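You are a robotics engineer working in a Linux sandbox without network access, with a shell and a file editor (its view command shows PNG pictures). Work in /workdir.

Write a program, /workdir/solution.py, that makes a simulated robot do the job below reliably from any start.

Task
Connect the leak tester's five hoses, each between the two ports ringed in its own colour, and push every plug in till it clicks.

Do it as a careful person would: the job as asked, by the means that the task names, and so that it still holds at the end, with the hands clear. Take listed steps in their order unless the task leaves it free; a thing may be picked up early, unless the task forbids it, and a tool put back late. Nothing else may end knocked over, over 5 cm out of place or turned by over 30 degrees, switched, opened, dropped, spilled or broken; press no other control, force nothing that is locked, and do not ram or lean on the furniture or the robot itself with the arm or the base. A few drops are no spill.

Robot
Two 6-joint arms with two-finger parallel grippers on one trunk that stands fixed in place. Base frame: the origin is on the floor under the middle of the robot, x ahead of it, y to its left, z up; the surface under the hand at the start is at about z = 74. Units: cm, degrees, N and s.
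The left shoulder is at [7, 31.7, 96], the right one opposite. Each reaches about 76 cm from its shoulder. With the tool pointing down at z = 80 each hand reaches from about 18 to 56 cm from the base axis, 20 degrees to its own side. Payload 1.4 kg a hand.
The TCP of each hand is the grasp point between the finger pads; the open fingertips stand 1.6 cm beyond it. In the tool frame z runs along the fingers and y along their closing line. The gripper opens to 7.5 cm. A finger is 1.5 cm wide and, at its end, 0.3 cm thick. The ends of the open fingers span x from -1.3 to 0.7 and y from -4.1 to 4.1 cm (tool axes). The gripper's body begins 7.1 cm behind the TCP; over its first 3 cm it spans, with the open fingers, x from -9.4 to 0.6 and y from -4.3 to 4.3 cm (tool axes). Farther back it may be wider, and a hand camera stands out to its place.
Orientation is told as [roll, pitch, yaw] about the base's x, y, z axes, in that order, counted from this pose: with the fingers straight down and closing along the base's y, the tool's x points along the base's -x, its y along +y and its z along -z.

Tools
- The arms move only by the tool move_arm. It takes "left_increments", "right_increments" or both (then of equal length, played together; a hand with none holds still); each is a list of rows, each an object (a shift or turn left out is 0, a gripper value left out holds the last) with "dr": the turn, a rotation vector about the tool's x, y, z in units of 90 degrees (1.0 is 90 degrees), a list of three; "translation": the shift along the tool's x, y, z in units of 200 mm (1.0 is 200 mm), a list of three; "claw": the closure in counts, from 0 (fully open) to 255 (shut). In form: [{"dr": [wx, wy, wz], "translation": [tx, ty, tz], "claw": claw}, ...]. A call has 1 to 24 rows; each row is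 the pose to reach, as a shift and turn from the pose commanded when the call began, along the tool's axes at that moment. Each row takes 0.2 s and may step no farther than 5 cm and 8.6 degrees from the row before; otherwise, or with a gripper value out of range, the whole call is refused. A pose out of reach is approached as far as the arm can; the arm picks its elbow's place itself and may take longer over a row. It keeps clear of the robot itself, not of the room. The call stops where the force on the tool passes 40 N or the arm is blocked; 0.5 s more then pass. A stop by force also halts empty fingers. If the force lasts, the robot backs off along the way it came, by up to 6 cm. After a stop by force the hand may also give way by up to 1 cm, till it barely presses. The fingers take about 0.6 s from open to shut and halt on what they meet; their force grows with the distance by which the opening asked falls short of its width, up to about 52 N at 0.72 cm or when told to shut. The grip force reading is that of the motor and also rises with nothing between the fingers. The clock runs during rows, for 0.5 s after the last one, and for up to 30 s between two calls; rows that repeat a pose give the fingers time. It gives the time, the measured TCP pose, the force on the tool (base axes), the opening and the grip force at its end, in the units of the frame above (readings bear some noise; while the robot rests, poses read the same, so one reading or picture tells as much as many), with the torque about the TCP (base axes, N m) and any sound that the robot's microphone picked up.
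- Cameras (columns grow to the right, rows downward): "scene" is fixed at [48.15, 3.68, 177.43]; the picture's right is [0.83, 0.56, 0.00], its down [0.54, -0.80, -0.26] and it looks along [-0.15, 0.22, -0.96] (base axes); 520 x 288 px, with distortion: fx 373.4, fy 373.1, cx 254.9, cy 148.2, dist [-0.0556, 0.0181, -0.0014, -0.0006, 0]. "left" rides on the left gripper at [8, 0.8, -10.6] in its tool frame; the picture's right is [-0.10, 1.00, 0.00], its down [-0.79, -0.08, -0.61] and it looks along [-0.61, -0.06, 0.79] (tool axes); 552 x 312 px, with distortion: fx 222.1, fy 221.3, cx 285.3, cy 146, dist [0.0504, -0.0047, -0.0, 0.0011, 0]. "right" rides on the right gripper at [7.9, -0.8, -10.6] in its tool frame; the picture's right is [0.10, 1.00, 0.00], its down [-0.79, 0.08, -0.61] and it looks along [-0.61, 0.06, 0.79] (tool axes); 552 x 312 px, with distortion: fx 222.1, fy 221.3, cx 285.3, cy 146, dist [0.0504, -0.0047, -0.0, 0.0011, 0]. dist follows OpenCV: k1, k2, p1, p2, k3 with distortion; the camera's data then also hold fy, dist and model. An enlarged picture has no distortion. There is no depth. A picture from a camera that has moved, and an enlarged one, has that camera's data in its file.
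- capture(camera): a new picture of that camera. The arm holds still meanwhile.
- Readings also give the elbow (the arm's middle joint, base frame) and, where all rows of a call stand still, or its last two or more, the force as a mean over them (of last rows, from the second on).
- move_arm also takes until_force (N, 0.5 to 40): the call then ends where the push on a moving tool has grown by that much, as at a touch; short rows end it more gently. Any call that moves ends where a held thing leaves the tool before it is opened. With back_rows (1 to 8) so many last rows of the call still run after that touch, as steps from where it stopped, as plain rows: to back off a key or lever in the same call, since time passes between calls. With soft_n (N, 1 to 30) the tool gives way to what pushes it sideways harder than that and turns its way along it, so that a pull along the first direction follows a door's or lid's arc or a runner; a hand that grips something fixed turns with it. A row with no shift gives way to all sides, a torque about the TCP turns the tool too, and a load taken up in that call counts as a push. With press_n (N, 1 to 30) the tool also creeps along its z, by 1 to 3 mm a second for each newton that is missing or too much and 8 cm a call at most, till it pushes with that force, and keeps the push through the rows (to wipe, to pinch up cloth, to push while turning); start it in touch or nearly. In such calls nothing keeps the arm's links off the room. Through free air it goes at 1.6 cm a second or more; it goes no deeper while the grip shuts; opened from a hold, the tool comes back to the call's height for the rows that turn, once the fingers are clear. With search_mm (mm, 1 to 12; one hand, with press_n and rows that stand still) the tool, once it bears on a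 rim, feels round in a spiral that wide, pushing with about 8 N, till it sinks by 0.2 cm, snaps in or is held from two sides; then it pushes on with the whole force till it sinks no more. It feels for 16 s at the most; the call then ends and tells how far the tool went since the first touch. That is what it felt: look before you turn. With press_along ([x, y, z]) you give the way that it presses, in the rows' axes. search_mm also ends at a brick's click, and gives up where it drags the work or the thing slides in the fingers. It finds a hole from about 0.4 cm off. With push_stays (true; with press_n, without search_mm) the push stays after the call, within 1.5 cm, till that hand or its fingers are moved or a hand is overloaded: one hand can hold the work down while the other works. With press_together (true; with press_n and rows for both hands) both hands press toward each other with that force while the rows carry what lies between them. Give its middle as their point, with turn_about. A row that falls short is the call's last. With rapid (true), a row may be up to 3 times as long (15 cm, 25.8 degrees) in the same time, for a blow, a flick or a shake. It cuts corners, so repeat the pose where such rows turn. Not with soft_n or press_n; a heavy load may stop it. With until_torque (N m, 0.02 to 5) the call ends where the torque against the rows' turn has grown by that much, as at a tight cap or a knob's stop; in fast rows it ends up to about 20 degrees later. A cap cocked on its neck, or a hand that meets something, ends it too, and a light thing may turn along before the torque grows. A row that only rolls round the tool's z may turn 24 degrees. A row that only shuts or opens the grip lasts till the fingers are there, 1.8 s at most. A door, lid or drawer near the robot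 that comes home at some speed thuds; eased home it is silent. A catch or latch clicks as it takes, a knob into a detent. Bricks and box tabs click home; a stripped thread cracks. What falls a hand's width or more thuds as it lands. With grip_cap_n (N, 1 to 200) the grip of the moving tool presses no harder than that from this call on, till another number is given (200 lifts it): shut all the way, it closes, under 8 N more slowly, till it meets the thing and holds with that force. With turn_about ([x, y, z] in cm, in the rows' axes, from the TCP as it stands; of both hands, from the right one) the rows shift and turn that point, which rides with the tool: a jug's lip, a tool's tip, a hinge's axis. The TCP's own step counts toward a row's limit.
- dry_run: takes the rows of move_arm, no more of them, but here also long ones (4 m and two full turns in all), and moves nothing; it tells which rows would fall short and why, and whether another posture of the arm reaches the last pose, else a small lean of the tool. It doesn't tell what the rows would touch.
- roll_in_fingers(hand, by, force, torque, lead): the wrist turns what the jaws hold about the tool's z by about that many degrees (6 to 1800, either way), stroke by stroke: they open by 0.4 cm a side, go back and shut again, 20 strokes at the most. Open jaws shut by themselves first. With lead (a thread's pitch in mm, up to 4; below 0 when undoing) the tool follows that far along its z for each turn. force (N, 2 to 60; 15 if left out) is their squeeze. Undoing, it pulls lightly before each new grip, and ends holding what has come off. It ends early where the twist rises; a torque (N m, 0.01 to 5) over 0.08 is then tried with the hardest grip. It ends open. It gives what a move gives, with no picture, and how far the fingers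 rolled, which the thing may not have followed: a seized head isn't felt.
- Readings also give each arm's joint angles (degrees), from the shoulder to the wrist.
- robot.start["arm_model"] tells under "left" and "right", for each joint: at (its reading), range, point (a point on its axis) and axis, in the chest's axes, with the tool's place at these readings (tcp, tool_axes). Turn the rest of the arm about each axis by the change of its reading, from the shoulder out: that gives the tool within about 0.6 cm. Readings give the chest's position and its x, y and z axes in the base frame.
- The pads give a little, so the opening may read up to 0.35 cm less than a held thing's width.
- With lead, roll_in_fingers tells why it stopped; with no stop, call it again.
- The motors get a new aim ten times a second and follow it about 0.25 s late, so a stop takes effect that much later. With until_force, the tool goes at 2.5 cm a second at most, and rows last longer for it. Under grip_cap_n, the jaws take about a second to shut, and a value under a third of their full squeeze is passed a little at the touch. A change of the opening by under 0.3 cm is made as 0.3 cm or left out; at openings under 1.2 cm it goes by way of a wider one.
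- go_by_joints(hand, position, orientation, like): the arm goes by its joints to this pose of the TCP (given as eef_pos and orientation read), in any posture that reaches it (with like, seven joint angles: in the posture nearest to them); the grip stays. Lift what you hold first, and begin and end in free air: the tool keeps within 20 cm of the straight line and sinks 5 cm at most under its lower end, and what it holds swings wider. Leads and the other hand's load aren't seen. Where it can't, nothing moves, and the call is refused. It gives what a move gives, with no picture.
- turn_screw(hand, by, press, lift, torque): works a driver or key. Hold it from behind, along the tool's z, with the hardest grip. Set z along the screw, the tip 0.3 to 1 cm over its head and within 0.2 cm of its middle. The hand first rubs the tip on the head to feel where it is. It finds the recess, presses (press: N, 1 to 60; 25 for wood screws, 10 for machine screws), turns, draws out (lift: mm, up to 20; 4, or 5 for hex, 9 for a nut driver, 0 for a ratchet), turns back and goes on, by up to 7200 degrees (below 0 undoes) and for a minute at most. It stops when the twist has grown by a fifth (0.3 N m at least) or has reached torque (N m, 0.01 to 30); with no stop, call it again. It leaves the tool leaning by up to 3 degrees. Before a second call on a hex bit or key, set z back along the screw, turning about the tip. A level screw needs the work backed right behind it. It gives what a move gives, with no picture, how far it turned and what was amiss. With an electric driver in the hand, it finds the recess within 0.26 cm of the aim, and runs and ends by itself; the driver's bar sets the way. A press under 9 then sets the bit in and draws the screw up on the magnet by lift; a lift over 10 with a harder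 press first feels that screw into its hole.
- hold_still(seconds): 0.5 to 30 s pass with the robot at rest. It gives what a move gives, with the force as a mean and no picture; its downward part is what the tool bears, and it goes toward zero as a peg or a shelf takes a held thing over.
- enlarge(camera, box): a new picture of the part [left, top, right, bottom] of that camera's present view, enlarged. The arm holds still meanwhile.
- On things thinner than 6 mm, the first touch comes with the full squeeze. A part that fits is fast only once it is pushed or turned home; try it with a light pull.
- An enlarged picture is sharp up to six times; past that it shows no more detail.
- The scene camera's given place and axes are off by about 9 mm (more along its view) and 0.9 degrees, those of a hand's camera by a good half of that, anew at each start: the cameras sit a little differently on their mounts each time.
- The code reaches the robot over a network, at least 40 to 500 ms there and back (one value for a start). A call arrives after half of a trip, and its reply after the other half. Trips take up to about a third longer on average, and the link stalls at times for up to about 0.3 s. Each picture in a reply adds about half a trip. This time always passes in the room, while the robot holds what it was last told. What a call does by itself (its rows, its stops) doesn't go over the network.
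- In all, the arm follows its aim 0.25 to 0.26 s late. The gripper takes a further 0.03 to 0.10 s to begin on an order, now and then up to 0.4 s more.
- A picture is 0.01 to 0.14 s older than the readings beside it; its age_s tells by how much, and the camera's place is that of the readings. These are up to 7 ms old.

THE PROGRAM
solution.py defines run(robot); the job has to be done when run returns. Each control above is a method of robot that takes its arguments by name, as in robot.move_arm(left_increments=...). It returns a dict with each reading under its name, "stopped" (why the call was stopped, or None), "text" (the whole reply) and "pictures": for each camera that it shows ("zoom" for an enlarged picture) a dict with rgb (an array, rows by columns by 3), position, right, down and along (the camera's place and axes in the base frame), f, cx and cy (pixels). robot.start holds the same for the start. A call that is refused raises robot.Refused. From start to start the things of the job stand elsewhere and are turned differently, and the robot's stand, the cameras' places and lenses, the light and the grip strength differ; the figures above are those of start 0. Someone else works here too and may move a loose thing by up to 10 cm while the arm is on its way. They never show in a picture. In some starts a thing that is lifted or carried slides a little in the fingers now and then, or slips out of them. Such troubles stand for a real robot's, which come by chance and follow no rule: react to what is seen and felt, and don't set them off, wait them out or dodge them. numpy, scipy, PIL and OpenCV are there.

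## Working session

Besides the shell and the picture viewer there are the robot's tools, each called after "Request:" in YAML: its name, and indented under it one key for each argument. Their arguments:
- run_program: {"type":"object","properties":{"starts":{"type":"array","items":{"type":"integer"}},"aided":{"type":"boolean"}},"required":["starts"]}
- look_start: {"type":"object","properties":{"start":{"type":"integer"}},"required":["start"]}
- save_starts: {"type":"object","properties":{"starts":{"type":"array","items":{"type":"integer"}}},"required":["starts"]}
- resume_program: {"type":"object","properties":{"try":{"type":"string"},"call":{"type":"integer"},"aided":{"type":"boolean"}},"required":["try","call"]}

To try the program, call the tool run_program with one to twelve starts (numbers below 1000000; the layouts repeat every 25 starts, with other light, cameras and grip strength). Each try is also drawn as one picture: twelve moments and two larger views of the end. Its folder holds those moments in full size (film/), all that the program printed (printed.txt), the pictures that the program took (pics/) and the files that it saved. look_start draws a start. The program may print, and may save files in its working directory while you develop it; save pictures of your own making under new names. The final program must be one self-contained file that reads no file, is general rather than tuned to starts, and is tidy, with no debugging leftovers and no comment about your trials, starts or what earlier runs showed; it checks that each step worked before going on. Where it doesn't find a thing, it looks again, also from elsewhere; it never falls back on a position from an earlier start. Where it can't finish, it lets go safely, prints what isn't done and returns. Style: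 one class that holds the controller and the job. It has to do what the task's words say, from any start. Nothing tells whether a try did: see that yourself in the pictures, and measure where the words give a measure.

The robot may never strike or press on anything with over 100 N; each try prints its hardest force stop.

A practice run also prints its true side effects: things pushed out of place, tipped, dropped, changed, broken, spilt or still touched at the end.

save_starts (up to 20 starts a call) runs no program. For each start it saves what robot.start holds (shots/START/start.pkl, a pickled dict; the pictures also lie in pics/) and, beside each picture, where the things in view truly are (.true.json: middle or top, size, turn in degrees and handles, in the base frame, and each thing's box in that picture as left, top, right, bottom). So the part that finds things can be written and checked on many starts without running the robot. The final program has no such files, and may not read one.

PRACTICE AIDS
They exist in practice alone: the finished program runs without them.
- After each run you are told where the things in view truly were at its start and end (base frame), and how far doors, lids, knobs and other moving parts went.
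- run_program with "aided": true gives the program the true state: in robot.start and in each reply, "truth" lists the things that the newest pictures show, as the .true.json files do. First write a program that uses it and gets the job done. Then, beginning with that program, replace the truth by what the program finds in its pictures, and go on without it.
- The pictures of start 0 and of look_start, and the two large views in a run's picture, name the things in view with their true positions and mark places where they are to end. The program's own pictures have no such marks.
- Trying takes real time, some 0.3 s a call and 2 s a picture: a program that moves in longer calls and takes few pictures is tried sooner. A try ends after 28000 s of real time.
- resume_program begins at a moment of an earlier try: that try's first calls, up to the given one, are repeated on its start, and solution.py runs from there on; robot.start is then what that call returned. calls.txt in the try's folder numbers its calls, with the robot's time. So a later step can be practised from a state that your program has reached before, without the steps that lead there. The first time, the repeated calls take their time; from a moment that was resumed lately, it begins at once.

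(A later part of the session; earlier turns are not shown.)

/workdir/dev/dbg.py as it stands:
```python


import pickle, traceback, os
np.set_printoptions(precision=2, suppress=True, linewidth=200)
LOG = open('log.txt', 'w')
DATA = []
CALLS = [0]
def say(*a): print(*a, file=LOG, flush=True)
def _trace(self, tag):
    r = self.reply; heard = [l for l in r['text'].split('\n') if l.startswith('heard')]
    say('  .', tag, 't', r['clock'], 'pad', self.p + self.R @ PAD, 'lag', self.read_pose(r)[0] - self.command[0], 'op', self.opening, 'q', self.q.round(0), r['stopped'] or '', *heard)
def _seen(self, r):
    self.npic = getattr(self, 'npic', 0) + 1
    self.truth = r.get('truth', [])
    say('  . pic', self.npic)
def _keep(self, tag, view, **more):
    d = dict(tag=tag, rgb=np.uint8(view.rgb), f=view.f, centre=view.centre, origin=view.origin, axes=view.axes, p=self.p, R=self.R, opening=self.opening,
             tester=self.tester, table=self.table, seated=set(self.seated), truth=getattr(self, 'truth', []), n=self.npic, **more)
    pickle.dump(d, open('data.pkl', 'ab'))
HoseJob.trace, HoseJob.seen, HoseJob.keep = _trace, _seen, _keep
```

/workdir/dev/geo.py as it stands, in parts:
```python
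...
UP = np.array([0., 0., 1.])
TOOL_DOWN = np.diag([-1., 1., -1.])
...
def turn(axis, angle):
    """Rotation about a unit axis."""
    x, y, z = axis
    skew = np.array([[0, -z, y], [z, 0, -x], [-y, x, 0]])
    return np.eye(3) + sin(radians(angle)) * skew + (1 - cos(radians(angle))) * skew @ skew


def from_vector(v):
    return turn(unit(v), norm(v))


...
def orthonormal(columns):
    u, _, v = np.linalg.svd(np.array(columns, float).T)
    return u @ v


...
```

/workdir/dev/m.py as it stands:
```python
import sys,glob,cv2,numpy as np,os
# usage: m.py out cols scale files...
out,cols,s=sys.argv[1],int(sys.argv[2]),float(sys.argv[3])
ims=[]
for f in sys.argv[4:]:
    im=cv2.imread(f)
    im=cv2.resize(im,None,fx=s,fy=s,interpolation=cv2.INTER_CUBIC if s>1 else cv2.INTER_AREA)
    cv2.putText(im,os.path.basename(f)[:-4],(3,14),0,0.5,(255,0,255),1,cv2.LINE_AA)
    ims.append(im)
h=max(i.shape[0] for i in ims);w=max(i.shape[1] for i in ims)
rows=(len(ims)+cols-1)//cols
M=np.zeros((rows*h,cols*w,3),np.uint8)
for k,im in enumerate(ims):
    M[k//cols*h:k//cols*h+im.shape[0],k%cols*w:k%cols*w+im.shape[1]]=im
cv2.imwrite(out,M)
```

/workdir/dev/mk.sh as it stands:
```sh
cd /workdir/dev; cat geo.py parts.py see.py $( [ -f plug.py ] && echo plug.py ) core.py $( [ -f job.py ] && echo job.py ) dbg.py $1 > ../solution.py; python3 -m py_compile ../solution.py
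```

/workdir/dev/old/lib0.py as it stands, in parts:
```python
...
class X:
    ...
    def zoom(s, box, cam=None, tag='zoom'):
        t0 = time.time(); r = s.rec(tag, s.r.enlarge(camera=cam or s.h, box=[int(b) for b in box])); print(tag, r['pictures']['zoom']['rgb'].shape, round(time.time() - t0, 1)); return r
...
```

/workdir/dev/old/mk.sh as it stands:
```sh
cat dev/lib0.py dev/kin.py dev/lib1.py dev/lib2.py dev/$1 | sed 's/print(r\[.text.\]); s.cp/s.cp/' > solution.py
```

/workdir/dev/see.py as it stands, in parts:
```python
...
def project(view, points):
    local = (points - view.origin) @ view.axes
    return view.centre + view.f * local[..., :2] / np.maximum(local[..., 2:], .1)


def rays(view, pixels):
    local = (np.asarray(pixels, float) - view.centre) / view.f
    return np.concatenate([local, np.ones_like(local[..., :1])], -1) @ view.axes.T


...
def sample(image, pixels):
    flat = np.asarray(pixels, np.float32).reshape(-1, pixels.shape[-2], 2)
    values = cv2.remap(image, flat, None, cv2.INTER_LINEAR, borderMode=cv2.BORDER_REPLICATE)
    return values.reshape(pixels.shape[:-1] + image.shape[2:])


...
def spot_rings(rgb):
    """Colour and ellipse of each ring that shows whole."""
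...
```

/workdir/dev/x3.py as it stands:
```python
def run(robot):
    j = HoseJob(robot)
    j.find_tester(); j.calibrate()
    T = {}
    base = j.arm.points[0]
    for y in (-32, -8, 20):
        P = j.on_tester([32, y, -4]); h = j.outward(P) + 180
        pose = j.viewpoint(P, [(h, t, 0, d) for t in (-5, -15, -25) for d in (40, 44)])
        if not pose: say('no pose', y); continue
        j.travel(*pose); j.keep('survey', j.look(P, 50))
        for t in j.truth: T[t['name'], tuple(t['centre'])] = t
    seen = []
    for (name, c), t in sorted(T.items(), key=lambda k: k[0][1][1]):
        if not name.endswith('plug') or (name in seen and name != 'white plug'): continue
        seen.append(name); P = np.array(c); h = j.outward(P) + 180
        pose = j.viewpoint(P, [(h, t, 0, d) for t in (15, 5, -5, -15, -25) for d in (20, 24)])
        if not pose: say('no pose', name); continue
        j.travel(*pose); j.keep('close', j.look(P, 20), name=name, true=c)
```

View /workdir/tmp/a.png

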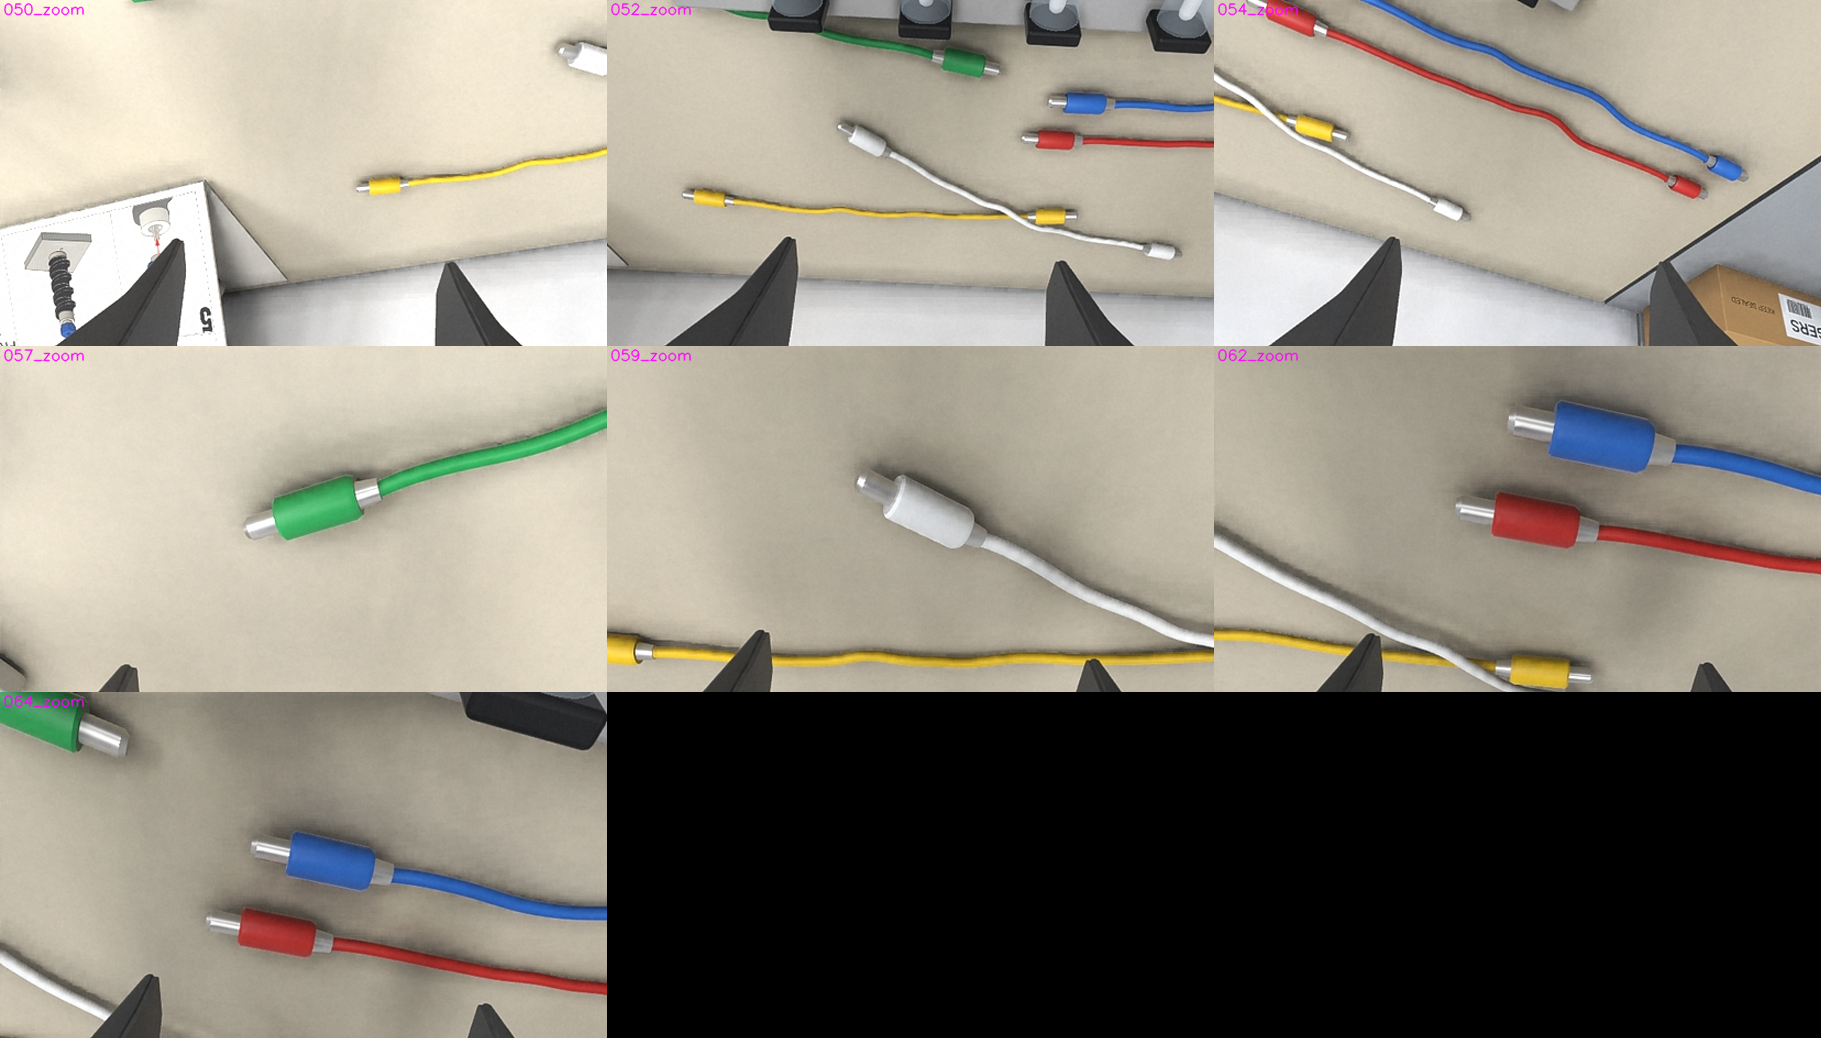

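```bash
cd /workdir; ls runs/024_start8; sed -n 12,28p runs/024_start8/calls.txt | cut -c1-250; sed -i "s/heard = \[l for l in r\['text'\].split('\\\\n') if l.startswith('heard')\]/heard = [l for l in r['text'].split('\\\\n') if not l.startswith(('left', 'right', 'chest', 'clock', 'truth', 'stopped'))]/" dev/dbg.py; grep heard dev/dbg.py | head -1; sh dev/mk.sh x3.py
```

```text
calls.txt
data.pkl
film
film.png
log.txt
pics
printed.txt
solution.py
12 22.9 s move_arm
13 23.0 s enlarge
14 26.2 s move_arm
15 26.2 s enlarge
16 31.2 s move_arm
17 31.3 s enlarge
18 34.2 s move_arm
19 35.0 s go_by_joints
20 36.4 s move_arm
21 37.2 s go_by_joints
22 40.1 s move_arm
23 40.2 s enlarge
24 43.6 s move_arm
25 44.4 s go_by_joints
26 44.5 s enlarge
27 46.0 s move_arm
28 46.1 s enlarge
    r = self.reply; heard = [l for l in r['text'].split('\n') if not l.startswith(('left', 'right', 'chest', 'clock', 'truth', 'stopped'))]
```

Request:
run_program:
  starts: [24,22,16,11,20,9,3,14]
  aided: true

```text
start 24: the program crashed; ended at 62 s after 46 calls; force stops 0; side effects: none; picture: runs/025_start24/film.png
truly, at the start (base frame, cm): blue hose middle [42.2, 53.6, 74.5]; blue plug middle [41.6, 69.9, 74.7], turned 2.0 degrees; blue plug middle [43.2, 37.4, 74.7], turned -172.0 degrees; red hose middle [40.7, 57.7, 74.6]; red plug middle [34.3, 72.7, 74.7], turned 19.0 degrees; red plug middle [48.6, 43.5, 74.7], turned -145.0 degrees; white hose middle [55.0, 52.6, 74.4]; white plug middle [58.2, 68.6, 74.7], turned -10.0 degrees; white plug middle [51.9, 36.6, 74.7], turned -8.0 degrees; green hose middle [40.4, 10.4, 74.4]; green plug middle [44.0, 26.3, 74.7], turned -12.0 degrees; green plug middle [36.9, -5.5, 74.7], turned 163.0 degrees; yellow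 hose middle [57.6, 17.8, 74.4]; yellow plug middle [57.7, 34.1, 74.7], turned 0.0 degrees; yellow plug middle [57.4, 1.5, 74.7], turned 179.0 degrees; leak tester middle [25.7, 35.4, 76.8], turned -86.0 degrees
truly, at the end (base frame, cm): blue hose middle [42.2, 53.6, 74.5]; blue plug middle [41.6, 69.9, 74.7], turned 2.0 degrees; blue plug middle [43.2, 37.4, 74.7], turned -172.0 degrees; red hose middle [40.7, 57.7, 74.6]; red plug middle [34.3, 72.7, 74.7], turned 19.0 degrees; red plug middle [48.6, 43.5, 74.7], turned -145.0 degrees; white hose middle [55.0, 52.6, 74.4]; white plug middle [58.2, 68.6, 74.7], turned -10.0 degrees; white plug middle [51.9, 36.6, 74.7], turned -8.0 degrees; green hose middle [40.4, 10.4, 74.4]; green plug middle [44.0, 26.3, 74.7], turned -12.0 degrees; green plug middle [36.9, -5.5, 74.7], turned 163.0 degrees; yellow hose middle [57.6, 17.8, 74.4]; yellow plug middle [57.7, 34.1, 74.7], turned 0.0 degrees; yellow plug middle [57.4, 1.5, 74.7], turned 179.0 degrees; hand nut middle [30.8, -24.2, 90.9], turned -90.0 degrees
Traceback (most recent call last):
  File "solution.py", line 621, in run
    j.find_tester(); j.calibrate()
    ~~~~~~~~~~~~~^^
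  File "solution.py", line 555, in find_tester
    raise RuntimeError('the tester was not found')
RuntimeError: the tester was not found

start 22: the program ran to its end; ended at 51 s after 41 calls; force stops 0; side effects: none; picture: runs/025_start22/film.png
truly, at the start (base frame, cm): blue hose middle [40.5, 54.7, 74.4]; blue plug middle [37.7, 70.8, 74.7], turned 10.0 degrees; blue plug middle [43.1, 38.7, 74.7], turned -171.0 degrees; red hose middle [50.6, 44.0, 74.4]; red plug middle [47.3, 60.0, 74.7], turned 12.0 degrees; red plug middle [53.9, 28.1, 74.7], turned -169.0 degrees; white hose middle [57.0, 51.8, 74.4]; white plug middle [56.1, 68.1, 74.7], turned 4.0 degrees; white plug middle [57.9, 35.5, 74.7], turned 179.0 degrees; green hose middle [40.9, 8.4, 74.4]; green plug middle [44.5, 24.3, 74.7], turned -12.0 degrees; green plug middle [37.3, -7.5, 74.7], turned 163.0 degrees; yellow hose middle [46.5, 19.7, 74.4]; yellow plug middle [49.8, 35.6, 74.7], turned -11.0 degrees; yellow plug middle [43.2, 3.7, 74.7], turned 168.0 degrees; worn segment middle [24.8, -12.2, 75.4], turned -55.0 degrees
truly, at the end (base frame, cm): blue hose middle [40.5, 54.7, 74.4]; blue plug middle [37.7, 70.8, 74.7], turned 10.0 degrees; blue plug middle [43.1, 38.7, 74.7], turned -171.0 degrees; red hose middle [50.6, 44.0, 74.4]; red plug middle [47.3, 60.0, 74.7], turned 12.0 degrees; red plug middle [53.9, 28.1, 74.7], turned -169.0 degrees; white hose middle [57.0, 51.8, 74.4]; white plug middle [56.1, 68.1, 74.7], turned 4.0 degrees; white plug middle [57.9, 35.5, 74.7], turned 179.0 degrees; green hose middle [40.9, 8.4, 74.4]; green plug middle [44.5, 24.3, 74.7], turned -12.0 degrees; green plug middle [37.3, -7.5, 74.7], turned 163.0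 degrees; yellow hose middle [46.5, 19.7, 74.4]; yellow plug middle [49.8, 35.6, 74.7], turned -11.0 degrees; yellow plug middle [43.2, 3.7, 74.7], turned 168.0 degrees; end collar middle [30.8, -24.2, 88.9], turned -90.0 degrees

start 16: the program ran to its end; ended at 55 s after 45 calls; force stops 0; side effects: none; picture: runs/025_start16/film.png
truly, at the start (base frame, cm): blue hose middle [47.6, 51.2, 74.4]; blue plug middle [48.0, 67.5, 74.7], turned -1.0 degrees; blue plug middle [47.1, 34.9, 74.7], turned 178.0 degrees; red hose middle [62.0, 44.8, 74.4]; red plug middle [61.4, 61.1, 74.7], turned 2.0 degrees; red plug middle [62.4, 28.5, 74.7], turned -179.0 degrees; white hose middle [58.2, 55.8, 74.4]; white plug middle [57.2, 72.1, 74.7], turned 4.0 degrees; white plug middle [59.1, 39.5, 74.7], turned 179.0 degrees; green hose middle [47.4, 11.7, 74.4]; green plug middle [48.1, 28.0, 74.7], turned -2.0 degrees; green plug middle [46.7, -4.6, 74.7], turned 173.0 degrees; yellow hose middle [54.5, 18.5, 74.4]; yellow plug middle [52.0, 34.7, 74.7], turned 9.0 degrees; yellow plug middle [57.0, 2.4, 74.7], turned -172.0 degrees; worn segment middle [29.8, -12.2, 75.4], turned -55.0 degrees
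truly, at the end (base frame, cm): blue hose middle [47.6, 51.2, 74.4]; blue plug middle [48.0, 67.5, 74.7], turned -1.0 degrees; blue plug middle [47.1, 34.9, 74.7], turned 178.0 degrees; red hose middle [62.0, 44.8, 74.4]; red plug middle [61.4, 61.1, 74.7], turned 2.0 degrees; red plug middle [62.4, 28.5, 74.7], turned -179.0 degrees; white hose middle [58.2, 55.8, 74.4]; white plug middle [57.2, 72.1, 74.7], turned 4.0 degrees; white plug middle [59.1, 39.5, 74.7], turned 179.0 degrees; green hose middle [47.4, 11.7, 74.4]; green plug middle [48.1, 28.0, 74.7], turned -2.0 degrees; green plug middle [46.7, -4.6, 74.7], turned 173.0 degrees; yellow hose middle [54.5, 18.5, 74.4]; yellow plug middle [52.0, 34.7, 74.7], turned 9.0 degrees; yellow plug middle [57.0, 2.4, 74.7], turned -172.0 degrees; leak tester middle [31.0, 34.9, 76.8], turned -91.0 degrees

start 11: the program ran to its end; ended at 57 s after 43 calls; force stops 0; side effects: none; picture: runs/025_start11/film.png
truly, at the start (base frame, cm): blue hose middle [60.0, -6.2, 74.4]; blue plug middle [60.0, 10.1, 74.7], turned 0.0 degrees; blue plug middle [60.0, -22.5, 74.7], turned 180.0 degrees; red hose middle [63.4, -5.3, 74.4]; red plug middle [63.1, 11.0, 74.7], turned 2.0 degrees; red plug middle [63.7, -21.6, 74.7], turned -179.0 degrees; white hose middle [71.8, -9.6, 74.4]; white plug middle [71.9, 6.7, 74.7], turned 0.0 degrees; white plug middle [71.8, -25.9, 74.7], turned 176.0 degrees; green hose middle [56.3, -45.3, 74.4]; green plug middle [60.8, -29.7, 74.7], turned -15.0 degrees; green plug middle [51.8, -61.0, 74.7], turned 164.0 degrees; yellow hose middle [60.7, -53.3, 74.4]; yellow plug middle [65.3, -37.6, 74.7], turned -16.0 degrees; yellow plug middle [56.0,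 -68.9, 74.7], turned 163.0 degrees; plunger middle [50.8, 37.3, 80.7], turned -50.0 degrees
truly, at the end (base frame, cm): blue hose middle [60.0, -6.2, 74.4]; blue plug middle [60.0, 10.1, 74.7], turned 0.0 degrees; blue plug middle [60.0, -22.5, 74.7], turned 180.0 degrees; red hose middle [63.4, -5.3, 74.4]; red plug middle [63.1, 11.0, 74.7], turned 2.0 degrees; red plug middle [63.7, -21.6, 74.7], turned -179.0 degrees; white hose middle [71.8, -9.6, 74.4]; white plug middle [71.9, 6.7, 74.7], turned 0.0 degrees; white plug middle [71.8, -25.9, 74.7], turned 176.0 degrees; green hose middle [56.3, -45.3, 74.4]; green plug middle [60.8, -29.7, 74.7], turned -15.0 degrees; green plug middle [51.8, -61.0, 74.7], turned 164.0 degrees; yellow hose middle [60.7, -53.3, 74.4]; yellow plug middle [65.3, -37.6, 74.7], turned -16.0 degrees; yellow plug middle [56.0, -68.9, 74.7], turned 163.0 degrees; leak tester middle [43.4, -28.6, 76.9], turned -83.0 degrees

start 20: the program ran to its end; ended at 72 s after 45 calls; force stops 0; side effects: none; picture: runs/025_start20/film.png
truly, at the start (base frame, cm): blue hose middle [55.0, -8.6, 74.4]; blue plug middle [55.4, 7.7, 74.7], turned -1.0 degrees; blue plug middle [54.6, -24.9, 74.7], turned 178.0 degrees; red hose middle [62.8, -6.6, 74.4]; red plug middle [63.6, 9.7, 74.7], turned -3.0 degrees; red plug middle [61.9, -22.8, 74.7], turned 177.0 degrees; white hose middle [75.8, -16.7, 74.4]; white plug middle [74.0, -0.5, 74.7], turned 7.0 degrees; white plug middle [77.7, -32.9, 74.7], turned -178.0 degrees; green hose middle [57.3, -51.9, 74.4]; green plug middle [58.7, -35.7, 74.7], turned -4.0 degrees; green plug middle [55.8, -68.1, 74.7], turned 171.0 degrees; yellow hose middle [62.5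, -50.7, 74.4]; yellow plug middle [64.4, -34.5, 74.7], turned -7.0 degrees; yellow plug middle [60.5, -66.9, 74.7], turned 173.0 degrees; plunger middle [50.8, 37.3, 80.7], turned -50.0 degrees
truly, at the end (base frame, cm): blue hose middle [55.0, -8.6, 74.4]; blue plug middle [55.4, 7.7, 74.7], turned -1.0 degrees; blue plug middle [54.6, -24.9, 74.7], turned 178.0 degrees; red hose middle [62.8, -6.6, 74.4]; red plug middle [63.6, 9.7, 74.7], turned -3.0 degrees; red plug middle [61.9, -22.8, 74.7], turned 177.0 degrees; white hose middle [75.8, -16.7, 74.4]; white plug middle [74.0, -0.5, 74.7], turned 7.0 degrees; white plug middle [77.7, -32.9, 74.7], turned -178.0 degrees; green hose middle [57.3, -51.9, 74.4]; green plug middle [58.7, -35.7, 74.7], turned -4.0 degrees; green plug middle [55.8, -68.1, 74.7], turned 171.0 degrees; yellow hose middle [62.5, -50.7, 74.4]; yellow plug middle [64.4, -34.5, 74.7], turned -7.0 degrees; yellow plug middle [60.5, -66.9, 74.7], turned 173.0 degrees; leak tester middle [39.7, -28.2, 76.8], turned -90.0 degrees

start 9: the program ran to its end; ended at 75 s after 45 calls; force stops 0; side effects: none; picture: runs/025_start9/film.png
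truly, at the start (base frame, cm): blue hose middle [54.3, 55.4, 74.4]; blue plug middle [54.3, 71.7, 74.7], turned 0.0 degrees; blue plug middle [54.2, 39.1, 74.7], turned 179.0 degrees; red hose middle [59.4, 39.5, 75.2]; red plug middle [50.6, 52.6, 75.8], turned 71.0 degrees; red plug middle [63.9, 24.1, 74.8], turned -152.0 degrees; white hose middle [63.6, 53.8, 74.7]; white plug middle [64.9, 70.0, 74.7], turned -6.0 degrees; white plug middle [61.5, 37.6, 74.7], turned 174.0 degrees; green hose middle [54.4, 15.9, 74.4]; green plug middle [55.7, 32.2, 74.7], turned -4.0 degrees; green plug middle [53.2, -0.3, 74.7], turned 171.0 degrees; yellow hose middle [58.9, 13.3, 74.4]; yellow plug middle [60.4, 29.5, 74.7], turned -5.0 degrees; yellow plug middle [57.3, -3.0, 74.7], turned 174.0 degrees; hand nut middle [40.8, -24.2, 90.9], turned -90.0 degrees
truly, at the end (base frame, cm): blue hose middle [54.3, 55.4, 74.4]; blue plug middle [54.3, 71.7, 74.7], turned 0.0 degrees; blue plug middle [54.2, 39.1, 74.7], turned 179.0 degrees; red hose middle [59.4, 39.5, 75.2]; red plug middle [50.6, 52.6, 75.8], turned 71.0 degrees; red plug middle [63.9, 24.1, 74.8], turned -152.0 degrees; white hose middle [63.6, 53.8, 74.7]; white plug middle [64.9, 70.0, 74.7], turned -6.0 degrees; white plug middle [61.5, 37.6, 74.7], turned 174.0 degrees; green hose middle [54.4, 15.9, 74.4]; green plug middle [55.7, 32.2, 74.7], turned -4.0 degrees; green plug middle [53.2, -0.3, 74.7], turned 171.0 degrees; yellow hose middle [58.9, 13.3, 74.4]; yellow plug middle [60.4, 29.5, 74.7], turned -5.0 degrees; yellow plug middle [57.3, -3.0, 74.7], turned 174.0 degrees; leak tester middle [36.8, 41.2, 76.8], turned -95.0 degrees

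start 3: the program ran to its end; ended at 59 s after 45 calls; force stops 0; side effects: none; picture: runs/025_start3/film.png
truly, at the start (base frame, cm): blue hose middle [50.0, 53.8, 74.4]; blue plug middle [50.0, 70.1, 74.7], turned 1.0 degrees; blue plug middle [50.0, 37.5, 74.7], turned 179.0 degrees; red hose middle [58.1, 47.7, 74.6]; red plug middle [51.7, 62.7, 74.7], turned 18.0 degrees; red plug middle [66.5, 33.8, 74.7], turned -142.0 degrees; white hose middle [60.5, 50.3, 74.4]; white plug middle [61.3, 66.6, 74.7], turned -178.0 degrees; white plug middle [58.3, 34.2, 74.7], turned -11.0 degrees; green hose middle [50.8, 11.8, 74.4]; green plug middle [51.7, 28.1, 74.7], turned -3.0 degrees; green plug middle [49.9, -4.4, 74.7], turned 173.0 degrees; yellow hose middle [54.7, 14.0, 74.4]; yellow plug middle [55.4, 30.3, 74.7], turned -2.0 degrees; yellow plug middle [53.9, -2.3, 74.7], turned 177.0 degrees; leak tester middle [33.8, 35.5, 76.8], turned -96.0 degrees
truly, at the end (base frame, cm): blue hose middle [50.0, 53.8, 74.4]; blue plug middle [50.0, 70.1, 74.7], turned 1.0 degrees; blue plug middle [50.0, 37.5, 74.7], turned 179.0 degrees; red hose middle [58.1, 47.7, 74.6]; red plug middle [51.7, 62.7, 74.7], turned 18.0 degrees; red plug middle [66.5, 33.8, 74.7], turned -142.0 degrees; white hose middle [60.5, 50.3, 74.4]; white plug middle [61.3, 66.6, 74.7], turned -178.0 degrees; white plug middle [58.3, 34.2, 74.7], turned -11.0 degrees; green hose middle [50.8, 11.8, 74.4]; green plug middle [51.7, 28.1, 74.7], turned -3.0 degrees; green plug middle [49.9, -4.4, 74.7], turned 173.0 degrees; yellow hose middle [54.7, 14.0, 74.4]; yellow plug middle [55.4, 30.3, 74.7], turned -2.0 degrees; yellow plug middle [53.9, -2.3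, 74.7], turned 177.0 degrees; leak tester middle [33.8, 35.5, 76.8], turned -96.0 degrees

start 14: the program ran to its end; ended at 52 s after 39 calls; force stops 0; side effects: none; picture: runs/025_start14/film.png
truly, at the start (base frame, cm): blue hose middle [58.5, 49.7, 74.4]; blue plug middle [57.9, 65.9, 74.7], turned 3.0 degrees; blue plug middle [59.1, 33.4, 74.7], turned -178.0 degrees; red hose middle [65.4, 39.8, 74.4]; red plug middle [62.4, 55.8, 74.7], turned 11.0 degrees; red plug middle [68.4, 23.8, 74.7], turned -170.0 degrees; white hose middle [71.2, 48.1, 74.4]; white plug middle [68.3, 64.1, 74.7], turned 11.0 degrees; white plug middle [74.1, 32.0, 74.7], turned -174.0 degrees; green hose middle [57.3, 9.5, 74.4]; green plug middle [56.4, 25.8, 74.7], turned 4.0 degrees; green plug middle [58.3, -6.8, 74.7], turned 179.0 degrees; yellow hose middle [60.0, 2.5, 74.4]; yellow plug middle [58.9, 18.7, 74.7], turned 4.0 degrees; yellow plug middle [60.9, -13.8, 74.7], turned -177.0 degrees; hand nut middle [45.8, -29.2, 90.9], turned -90.0 degrees
truly, at the end (base frame, cm): blue hose middle [58.5, 49.7, 74.4]; blue plug middle [57.9, 65.9, 74.7], turned 3.0 degrees; blue plug middle [59.1, 33.4, 74.7], turned -178.0 degrees; red hose middle [65.4, 39.8, 74.4]; red plug middle [62.4, 55.8, 74.7], turned 11.0 degrees; red plug middle [68.4, 23.8, 74.7], turned -170.0 degrees; white hose middle [71.2, 48.1, 74.4]; white plug middle [68.3, 64.1, 74.7], turned 11.0 degrees; white plug middle [74.1, 32.0, 74.7], turned -174.0 degrees; green hose middle [57.3, 9.5, 74.4]; green plug middle [56.4, 25.8, 74.7], turned 4.0 degrees; green plug middle [58.3, -6.8, 74.7], turned 179.0 degrees; yellow hose middle [60.0, 2.5, 74.4]; yellow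 plug middle [58.9, 18.7, 74.7], turned 4.0 degrees; yellow plug middle [60.9, -13.8, 74.7], turned -177.0 degrees; leak tester middle [41.3, 35.3, 76.8], turned -88.0 degrees
```

```bash
cd /workdir; for d in runs/025_*; do echo $d $(grep '^search' $d/log.txt | cut -d' ' -f2,4 | tr '\n' ',') calib $(grep '^calib ' $d/log.txt | cut -d' ' -f5); grep '^calibrated' $d/log.txt; done; cat runs/025_*/log.txt | grep '^  \. dr' | grep -v '\] *$' | cut -c1-330 | head -12
```

```text
runs/025_start11 left 1,right 7,right 10, calib 10 5 4 7 9 7 4 6
calibrated [-0.    0.29  0.73  3.8  -0.62 -1.48 -0.34 -0.17 -0.11 -0.1  -0.16 -0.01] (array([ 32.15, -27.83,  78.66]), np.float64(5.827105338506513)) rms 0.3248589898996541
runs/025_start14 left 7,left 9, calib 10 6 5 5 7 10 8 5 5 6
calibrated [ 0.    0.21  0.42 -2.19  2.09 -1.12  0.76  0.23 -1.15  0.45  0.19 -0.02] (array([32.72, 37.44, 78.54]), np.float64(2.3578776829688284)) rms 0.4014050276783083
runs/025_start16 left 10, calib 10 10 6 6 6 7 10 6 5 5 6
calibrated [ 0.    0.63  0.41  0.55  0.78 -0.06  0.24  0.17  0.11 -0.   -0.01 -0.07] (array([21.22, 37.15, 78.69]), np.float64(-1.4626298069976154)) rms 0.380960175479702
runs/025_start20 left 1,right 6,right 9, calib 10 6 5 5 6 9 7 6 6 6
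calibrated [ 0.    0.02  1.35  2.68 -0.66 -1.18  0.21  0.1  -1.2  -0.01 -0.24 -0.13] (array([ 28.69, -26.28,  78.58]), np.float64(-0.2877117525219828)) rms 0.39508052296913215
runs/025_start22 left 10, calib 10 9 6 5 10 8 5 7
calibrated [ 0.    0.07  0.26 -0.41  0.81  1.05 -0.03  0.16  0.61  0.15  0.17 -0.13] (array([18.84, 33.91, 78.7 ]), np.float64(-1.3489432561755619)) rms 0.2606619748171428
runs/025_start24 left 5,left 6,left 8,left 7,right 0,left 3,left 5,left 8,left 7,right 4,left 6,left 6,left 7,left 6,right 0, calib
runs/025_start3 left 9, calib 9 9 6 5 6 7 8 8 6 5 7
calibrated [-0.    0.11  0.69 -2.86  0.52 -1.64  0.32  0.15 -1.2  -0.11 -0.18  0.03] (array([25.67, 38.61, 78.46]), np.float64(-6.0974542844242965)) rms 0.35998602955771364
runs/025_start9 left 9, calib 9 8 6 5 6 7 9 7 6 5 6
calibrated [-0.    0.34  0.65 -2.12 -0.5   0.23 -0.49  0.25 -0.13 -0.25 -0.5  -0.13] (array([28.24, 43.72, 78.54]), np.float64(-5.273043812824663)) rms 0.3980733759390966
```

```bash
cd /workdir; python3 dev/m.py tmp/a.png 4 0.85 $(ls runs/025_start24/pics/*.png | grep -v /000 | head -4) $(ls runs/025_start22/pics/*.png | grep -v /000 | head -8); grep '^  \. dr' runs/025_start24/log.txt | head -8
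```

```text
  . drive t 3.5 pad [ 21.64  48.64 103.05] lag [-0.1  -0.12 -0.02] op 7.5 q [-50.  -5.  95.  80.  90.  -0.] 
  . drive t 8.1 pad [ 21.44 -48.39 102.85] lag [-0.29  0.35 -0.21] op 7.5 q [-50.  -6.  96.  80.  90.   0.] 
  . drive t 11.5 pad [26.1  29.97 96.25] lag [-0.04 -0.03  0.29] op 7.5 q [ -0.   3. 106.  81.  90.  -1.] 
  . drive t 13.2 pad [24.39 36.88 95.09] lag [ 0.07 -0.15 -0.01] op 7.5 q [-15.   2. 110.  78.  92. -15.] 
  . drive t 14.7 pad [22.51 34.3  94.38] lag [0.24 0.05 0.21] op 7.5 q [-10.   5. 112.  82.  93.  -9.] 
  . drive t 16.1 pad [25.76 35.35 94.36] lag [-0.09 -0.26 -0.  ] op 7.5 q [-10.  13. 103.  84.  93. -10.] 
  . drive t 19.4 pad [ 21.6   48.66 103.07] lag [-0.14 -0.1   0.  ] op 7.5 q [-50.  -5.  95.  80.  91.  -0.] 
  . drive t 22.8 pad [ 25.68 -30.05  95.92] lag [-0.45 -0.06 -0.04] op 7.5 q [ -0.   2. 107.  81.  90.  -0.] 
```

View /workdir/tmp/a.png

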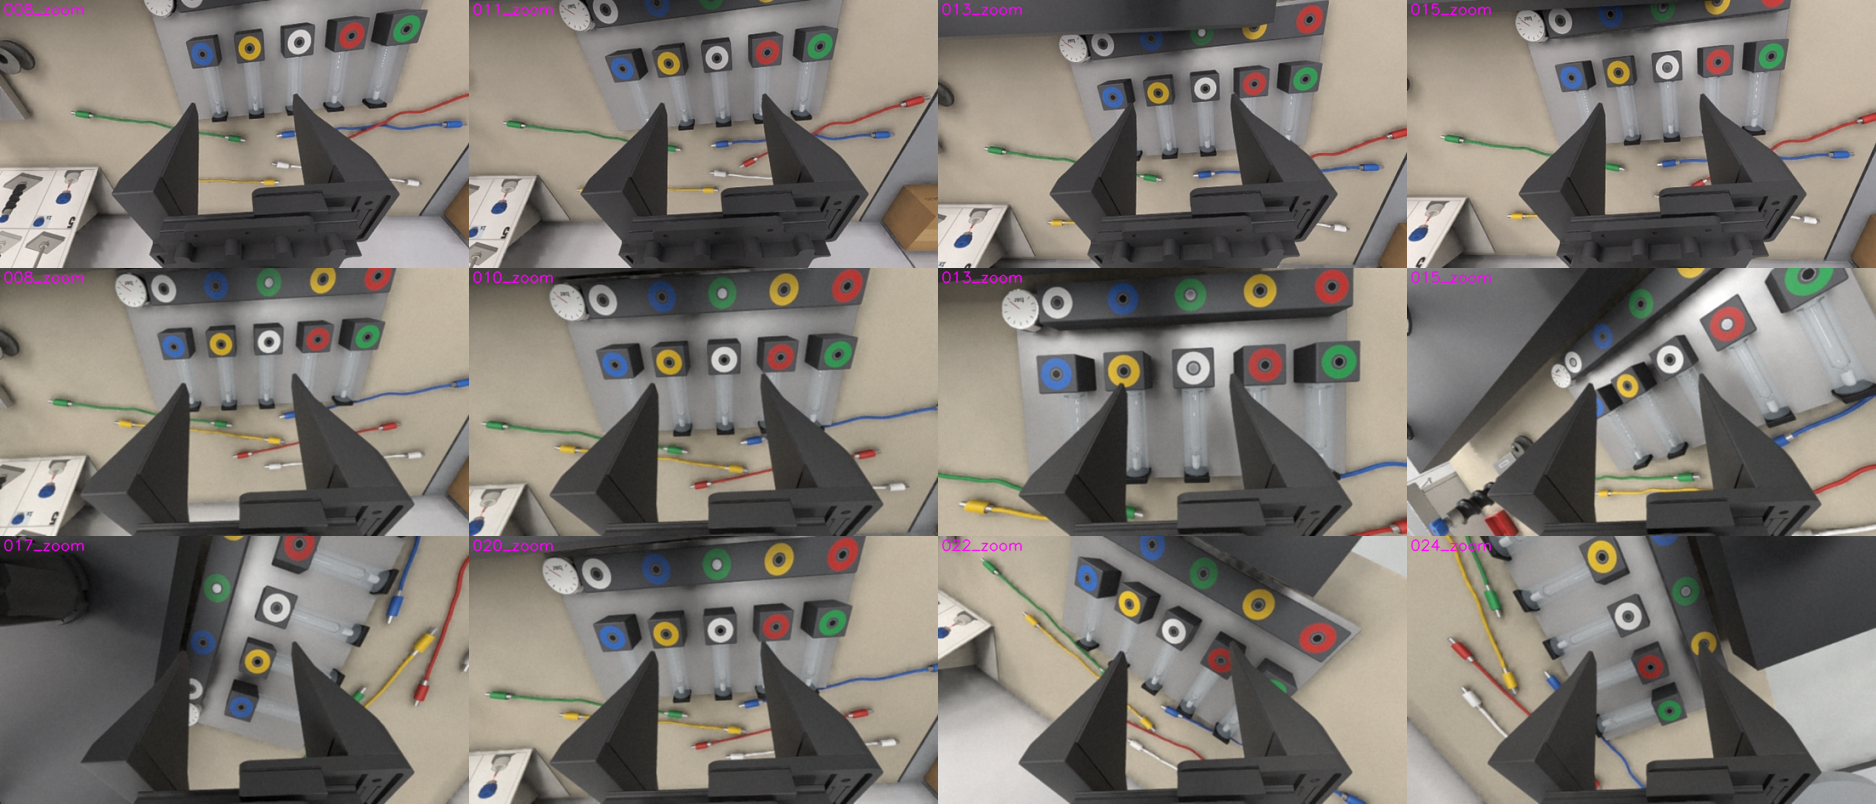

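```bash
cd /workdir; cat > tmp/t1.py <<'E'
import sys,glob,json,pickle,re
exec(open('dev/geo.py').read()+open('dev/parts.py').read()+open('dev/see.py').read())
np.set_printoptions(precision=2,suppress=True,linewidth=160)
def fingertips(shots):
    bright=np.max([s.rgb.mean(2) for s in shots],0)
    found=[]
    for side in (-1,1):
        u,v=np.int32(project(shots[0],np.array([.2,3.85*side,1.5])))
        patch=cv2.resize(bright[v-25:v+26,u-25:u+26],None,fx=4,fy=4,interpolation=cv2.INTER_CUBIC)
        dark=patch<(np.percentile(patch,5)+np.percentile(patch,70))/2
        labels,_=ndimage.label(dark)
        rows,cols=np.nonzero(labels==np.argmax(np.bincount(labels[-1])[1:])+1)
        end=rows<rows.min()+20
        found.append(np.array([u-25,v-25])+(np.array([cols[end].mean(),rows[end].mean()])+.5)/4-.5)
    return np.array(found)
for d in sorted(glob.glob('runs/025_*'))+['runs/024_start8']:
    L=open(d+'/log.txt').read()
    m=re.search(r'calibrated \[([^\]]*)\]',L)
    if not m: continue
    v=np.array(m[1].split(),float);st=int(d.split('start')[1]);s0=pickle.load(open(f'shots/{st}/start.pkl','rb'))
    side=re.findall(r'search (\w+)',L)[-1];pic=s0['pictures'][side]
    p=np.array(s0[side+'_eef_pos']);R=Rotation.from_euler('xyz',s0[side+'_orientation'],degrees=True).as_matrix()@TOOL_DOWN
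    o=R.T@(pic['position']-p);A=R.T@orthonormal([pic['right'],pic['down'],pic['along']])
    ns,nc=len(re.findall('search',L)),len(re.findall('calib ',L))
    fs=sorted(glob.glob(d+'/pics/*zoom.png'))[ns:ns+nc];J=json.load(open(fs[0][:-3]+'json'))
    shots=[SimpleNamespace(rgb=np.float32(cv2.imread(f)[...,::-1]),f=J['f'],centre=np.array([J['cx'],J['cy']]),origin=o,axes=A) for f in fs]
    px=fingertips(shots);sh=shots[0];sh.axes=from_vector(v[9:])@A
    r=rays(sh,px);Y=np.array([[0,-3.85,0],[0,3.85,0]])
    def f(x): return (project(sh,x+Y)-px).ravel()
    s=least_squares(f,[0,0,1.5])
    print(st,side,'tip in nominal',s.x,'res',s.fun,'kin mount',v[6:9],'tip in kin',s.x+v[6:9],o)
E
python3 tmp/t1.py
```

```text
11 right tip in nominal [0.88 0.08 1.2 ] res [ 0.06 -0.66 -0.06  0.68] kin mount [-0.34 -0.17 -0.11] tip in kin [ 0.54 -0.09  1.09] [  7.92  -0.77 -10.69]
14 left tip in nominal [-0.18 -0.18  2.08] res [ 0.01  0.1  -0.01 -0.1 ] kin mount [ 0.76  0.23 -1.15] tip in kin [0.58 0.05 0.93] [  7.9    0.85 -10.6 ]
16 left tip in nominal [ 0.39 -0.1   0.79] res [ 0.    0.03 -0.   -0.03] kin mount [0.24 0.17 0.11] tip in kin [0.63 0.07 0.9 ] [  7.91   0.87 -10.62]
20 right tip in nominal [ 0.36 -0.17  2.16] res [ 0.02 -0.2  -0.02  0.21] kin mount [ 0.21  0.1  -1.2 ] tip in kin [ 0.57 -0.07  0.96] [  7.95  -0.85 -10.71]
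22 left tip in nominal [ 0.62 -0.37  0.43] res [-0.06 -0.83  0.06  0.8 ] kin mount [-0.03  0.16  0.61] tip in kin [ 0.59 -0.21  1.04] [  7.93   0.7  -10.6 ]
3 left tip in nominal [ 0.31 -0.05  2.09] res [ 0.01  0.06 -0.01 -0.06] kin mount [ 0.32  0.15 -1.2 ] tip in kin [0.63 0.1  0.89] [  7.93   0.82 -10.59]
9 left tip in nominal [ 1.11 -0.15  0.96] res [-0.07 -0.84  0.07  0.82] kin mount [-0.49  0.25 -0.13] tip in kin [0.62 0.1  0.83] [  7.94   0.82 -10.64]
8 right tip in nominal [ 1.   -0.19  0.37] res [-0.02  0.29  0.02 -0.3 ] kin mount [-0.42  0.14  0.45] tip in kin [ 0.58 -0.05  0.82] [  7.94  -0.77 -10.71]
```

```bash
cd /workdir; cat > dev/load.py <<'E'
import sys,glob,json,pickle,re,os,time
exec(''.join(open('/workdir/dev/'+f).read() for f in ('geo.py','parts.py','see.py','plug.py') if os.path.exists('/workdir/dev/'+f)))
np.set_printoptions(precision=2,suppress=True,linewidth=170)
def load(*pats):
    out=[]
    for pat in pats:
      for d in sorted(glob.glob('/workdir/runs/'+pat+'/data.pkl')):
        f=open(d,'rb')
        while True:
            try: v=SimpleNamespace(**pickle.load(f))
            except EOFError: break
            v.rgb=np.float32(v.rgb);v.run=d.split('/')[-2];out.append(v)
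    return out
def sheet(ims,cols,out='/workdir/tmp/a.png',s=1):
    ims=[cv2.resize(np.uint8(np.clip(i,0,255)),None,fx=s,fy=s,interpolation=cv2.INTER_AREA) for i in ims]
    ims=[i[...,::-1] if i.ndim==3 else np.dstack([i]*3) for i in ims]
    h=max(i.shape[0] for i in ims);w=max(i.shape[1] for i in ims);M=np.zeros(((len(ims)+cols-1)//cols*h,cols*w,3),np.uint8)
    for k,i in enumerate(ims): M[k//cols*h:k//cols*h+i.shape[0],k%cols*w:k%cols*w+i.shape[1]]=i
    cv2.imwrite(out,M)
E
cat > tmp/t2.py <<'E'
exec(open('/workdir/dev/load.py').read())
D=load('024*','025*');print(len(D));ims=[]
for v in D:
    if (v.tag=='close' and v.name=='white plug' and v.run[-2:] in('22','t8','16')) or (v.tag=='survey' and v.n%3==0):
        s=cv2.GaussianBlur(v.rgb,(0,0),1);c=np.log((s[...,2]+5)/(s[...,0]+5));m=np.median(c)
        ims+=[v.rgb,np.clip((c-m)/.2,-.2,1)*210+42,(s[...,2]/np.median(s[...,2])-.8)*300]
sheet(ims[:33],6,s=.57)
E
python3 tmp/t2.py
```

```text
57
```

View /workdir/tmp/a.png

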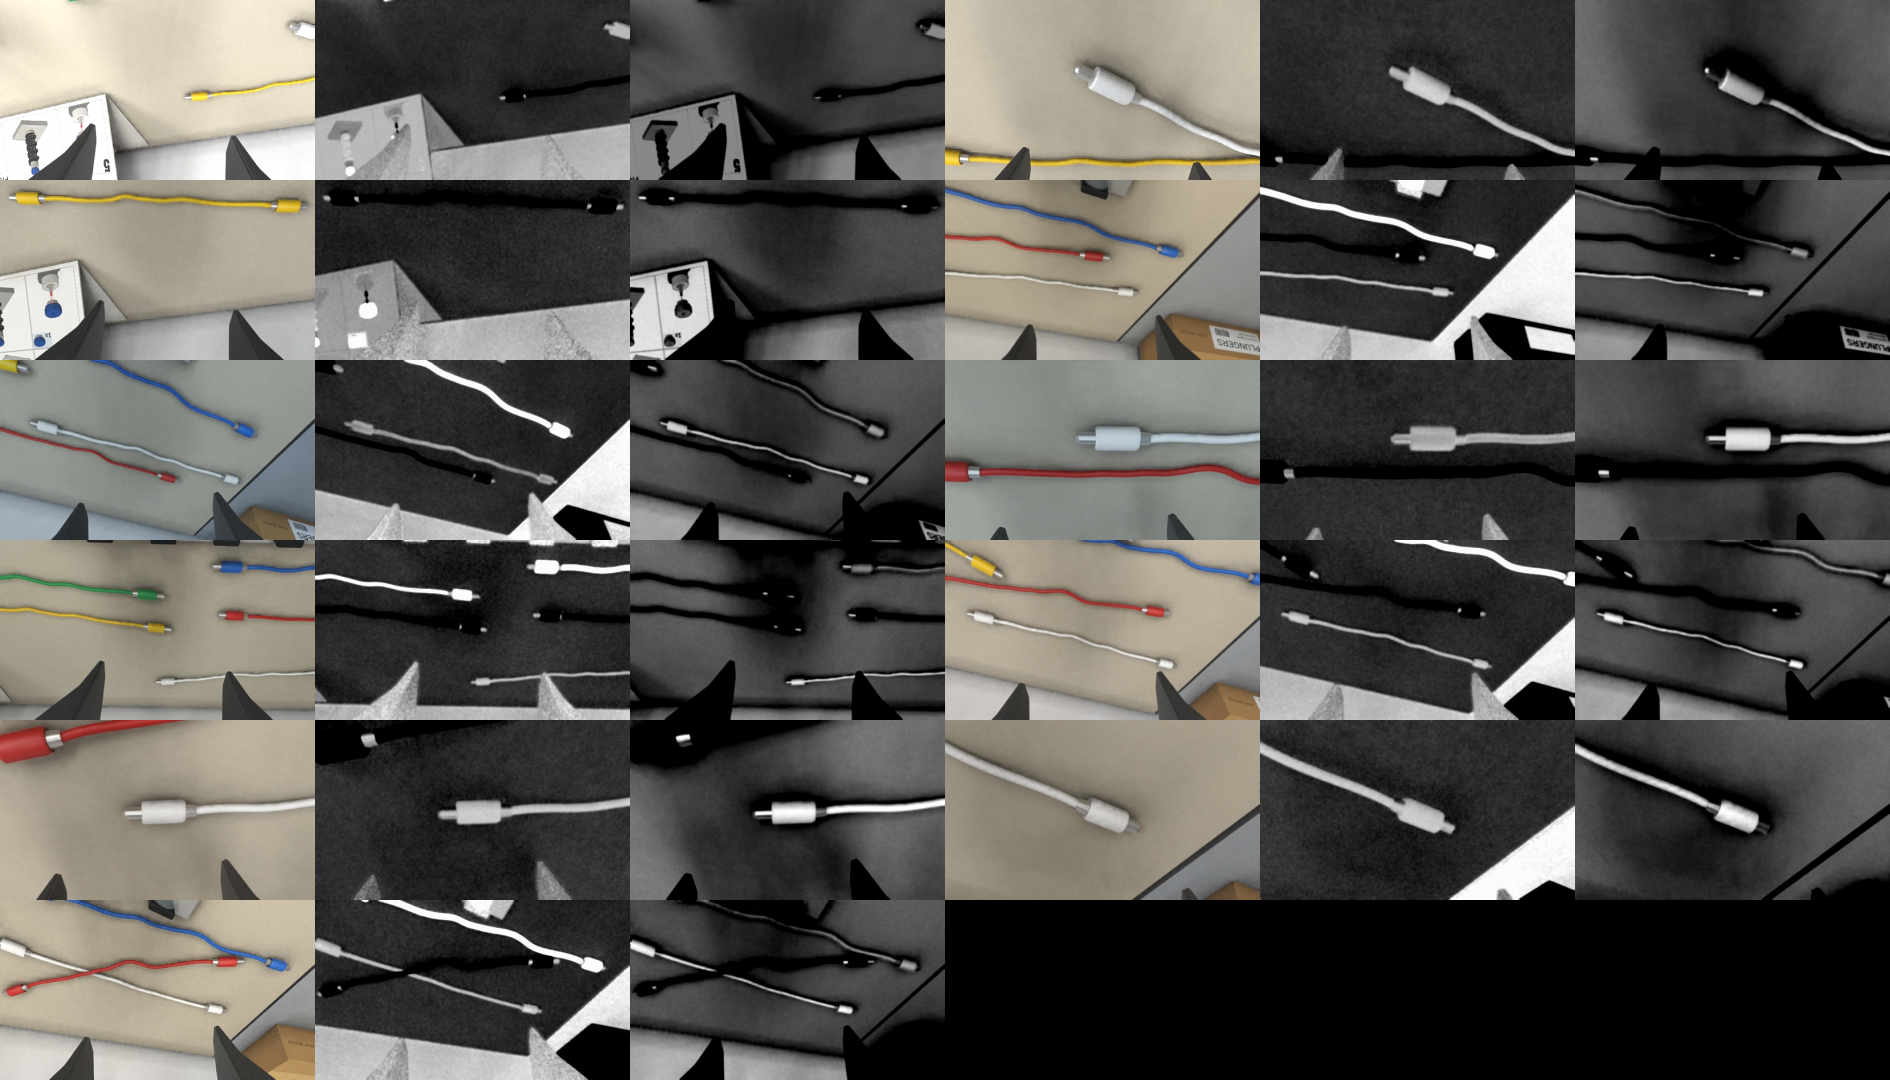

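```bash
cd /workdir; cat > tmp/t2.py <<'E'
exec(open('/workdir/dev/load.py').read())
D=load('024*','025*')
for run in sorted({v.run for v in D}):
    T=[];W=[]
    for v in D:
        if v.run!=run: continue
        m=np.median(v.rgb.reshape(-1,3),0);T.append(np.log(m[1:]/m[0]))
        if v.tag=='close' and v.name=='white plug':
            s=cv2.GaussianBlur(v.rgb,(0,0),2);k=s[60:250,150:400].reshape(-1,3);w=k[np.argsort(k[:,2])[-300:]].mean(0);W.append(np.log(w[1:]/w[0]))
    Rr=[]
    for f in sorted(glob.glob(f'runs/{run}/pics/*zoom.png'))[2:12]:
        rgb=np.float32(cv2.imread(f)[...,::-1])
        for c,(mid,(a,b),ang) in spot_rings(rgb):
            if c=='white':
                t=np.linspace(0,6.28,20);px=mid+.37*np.c_[a*np.cos(t),b*np.sin(t)]@turn(UP,ang)[:2,:2].T;w=np.median(sample(rgb,px),0);Rr.append(np.r_[np.log(w[1:]/w[0]),w.max()/255])
    print(run,'table',np.mean(T,0),np.std(T,0),'white',np.mean(W,0) if W else '','ring',np.median(Rr,0),np.std(Rr,0))
E
python3 tmp/t2.py
```

```text
024_start8 table [-0.04 -0.14] [0.   0.01] white [0.01 0.02] ring [0.01 0.02 0.99] [0.01 0.01 0.03]
025_start11 table [-0.04 -0.13] [0.01 0.01] white  ring [0.01 0.02 0.92] [0.   0.01 0.06]
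025_start14 table [-0.07 -0.2 ] [0.   0.02] white  ring [-0.01 -0.04  0.92] [0.   0.02 0.12]
025_start16 table [0.04 0.  ] [0.   0.01] white [0.07 0.12] ring [0.08 0.13 0.8 ] [0.01 0.01 0.05]
025_start20 table [-0.04 -0.16] [0.01 0.02] white  ring [0.01 0.   0.84] [0.  0.  0.1]
025_start22 table [-0.06 -0.18] [0.   0.01] white [-0.01 -0.02] ring [-0.   -0.01  0.82] [0.   0.01 0.1 ]
025_start3 table [-0.06 -0.2 ] [0.01 0.01] white [-0.01 -0.03] ring [-0.01 -0.04  0.97] [0.   0.01 0.05]
025_start9 table [-0.07 -0.19] [0.   0.02] white [-0.02 -0.04] ring [-0.01 -0.02  0.93] [0.01 0.02 0.15]
```

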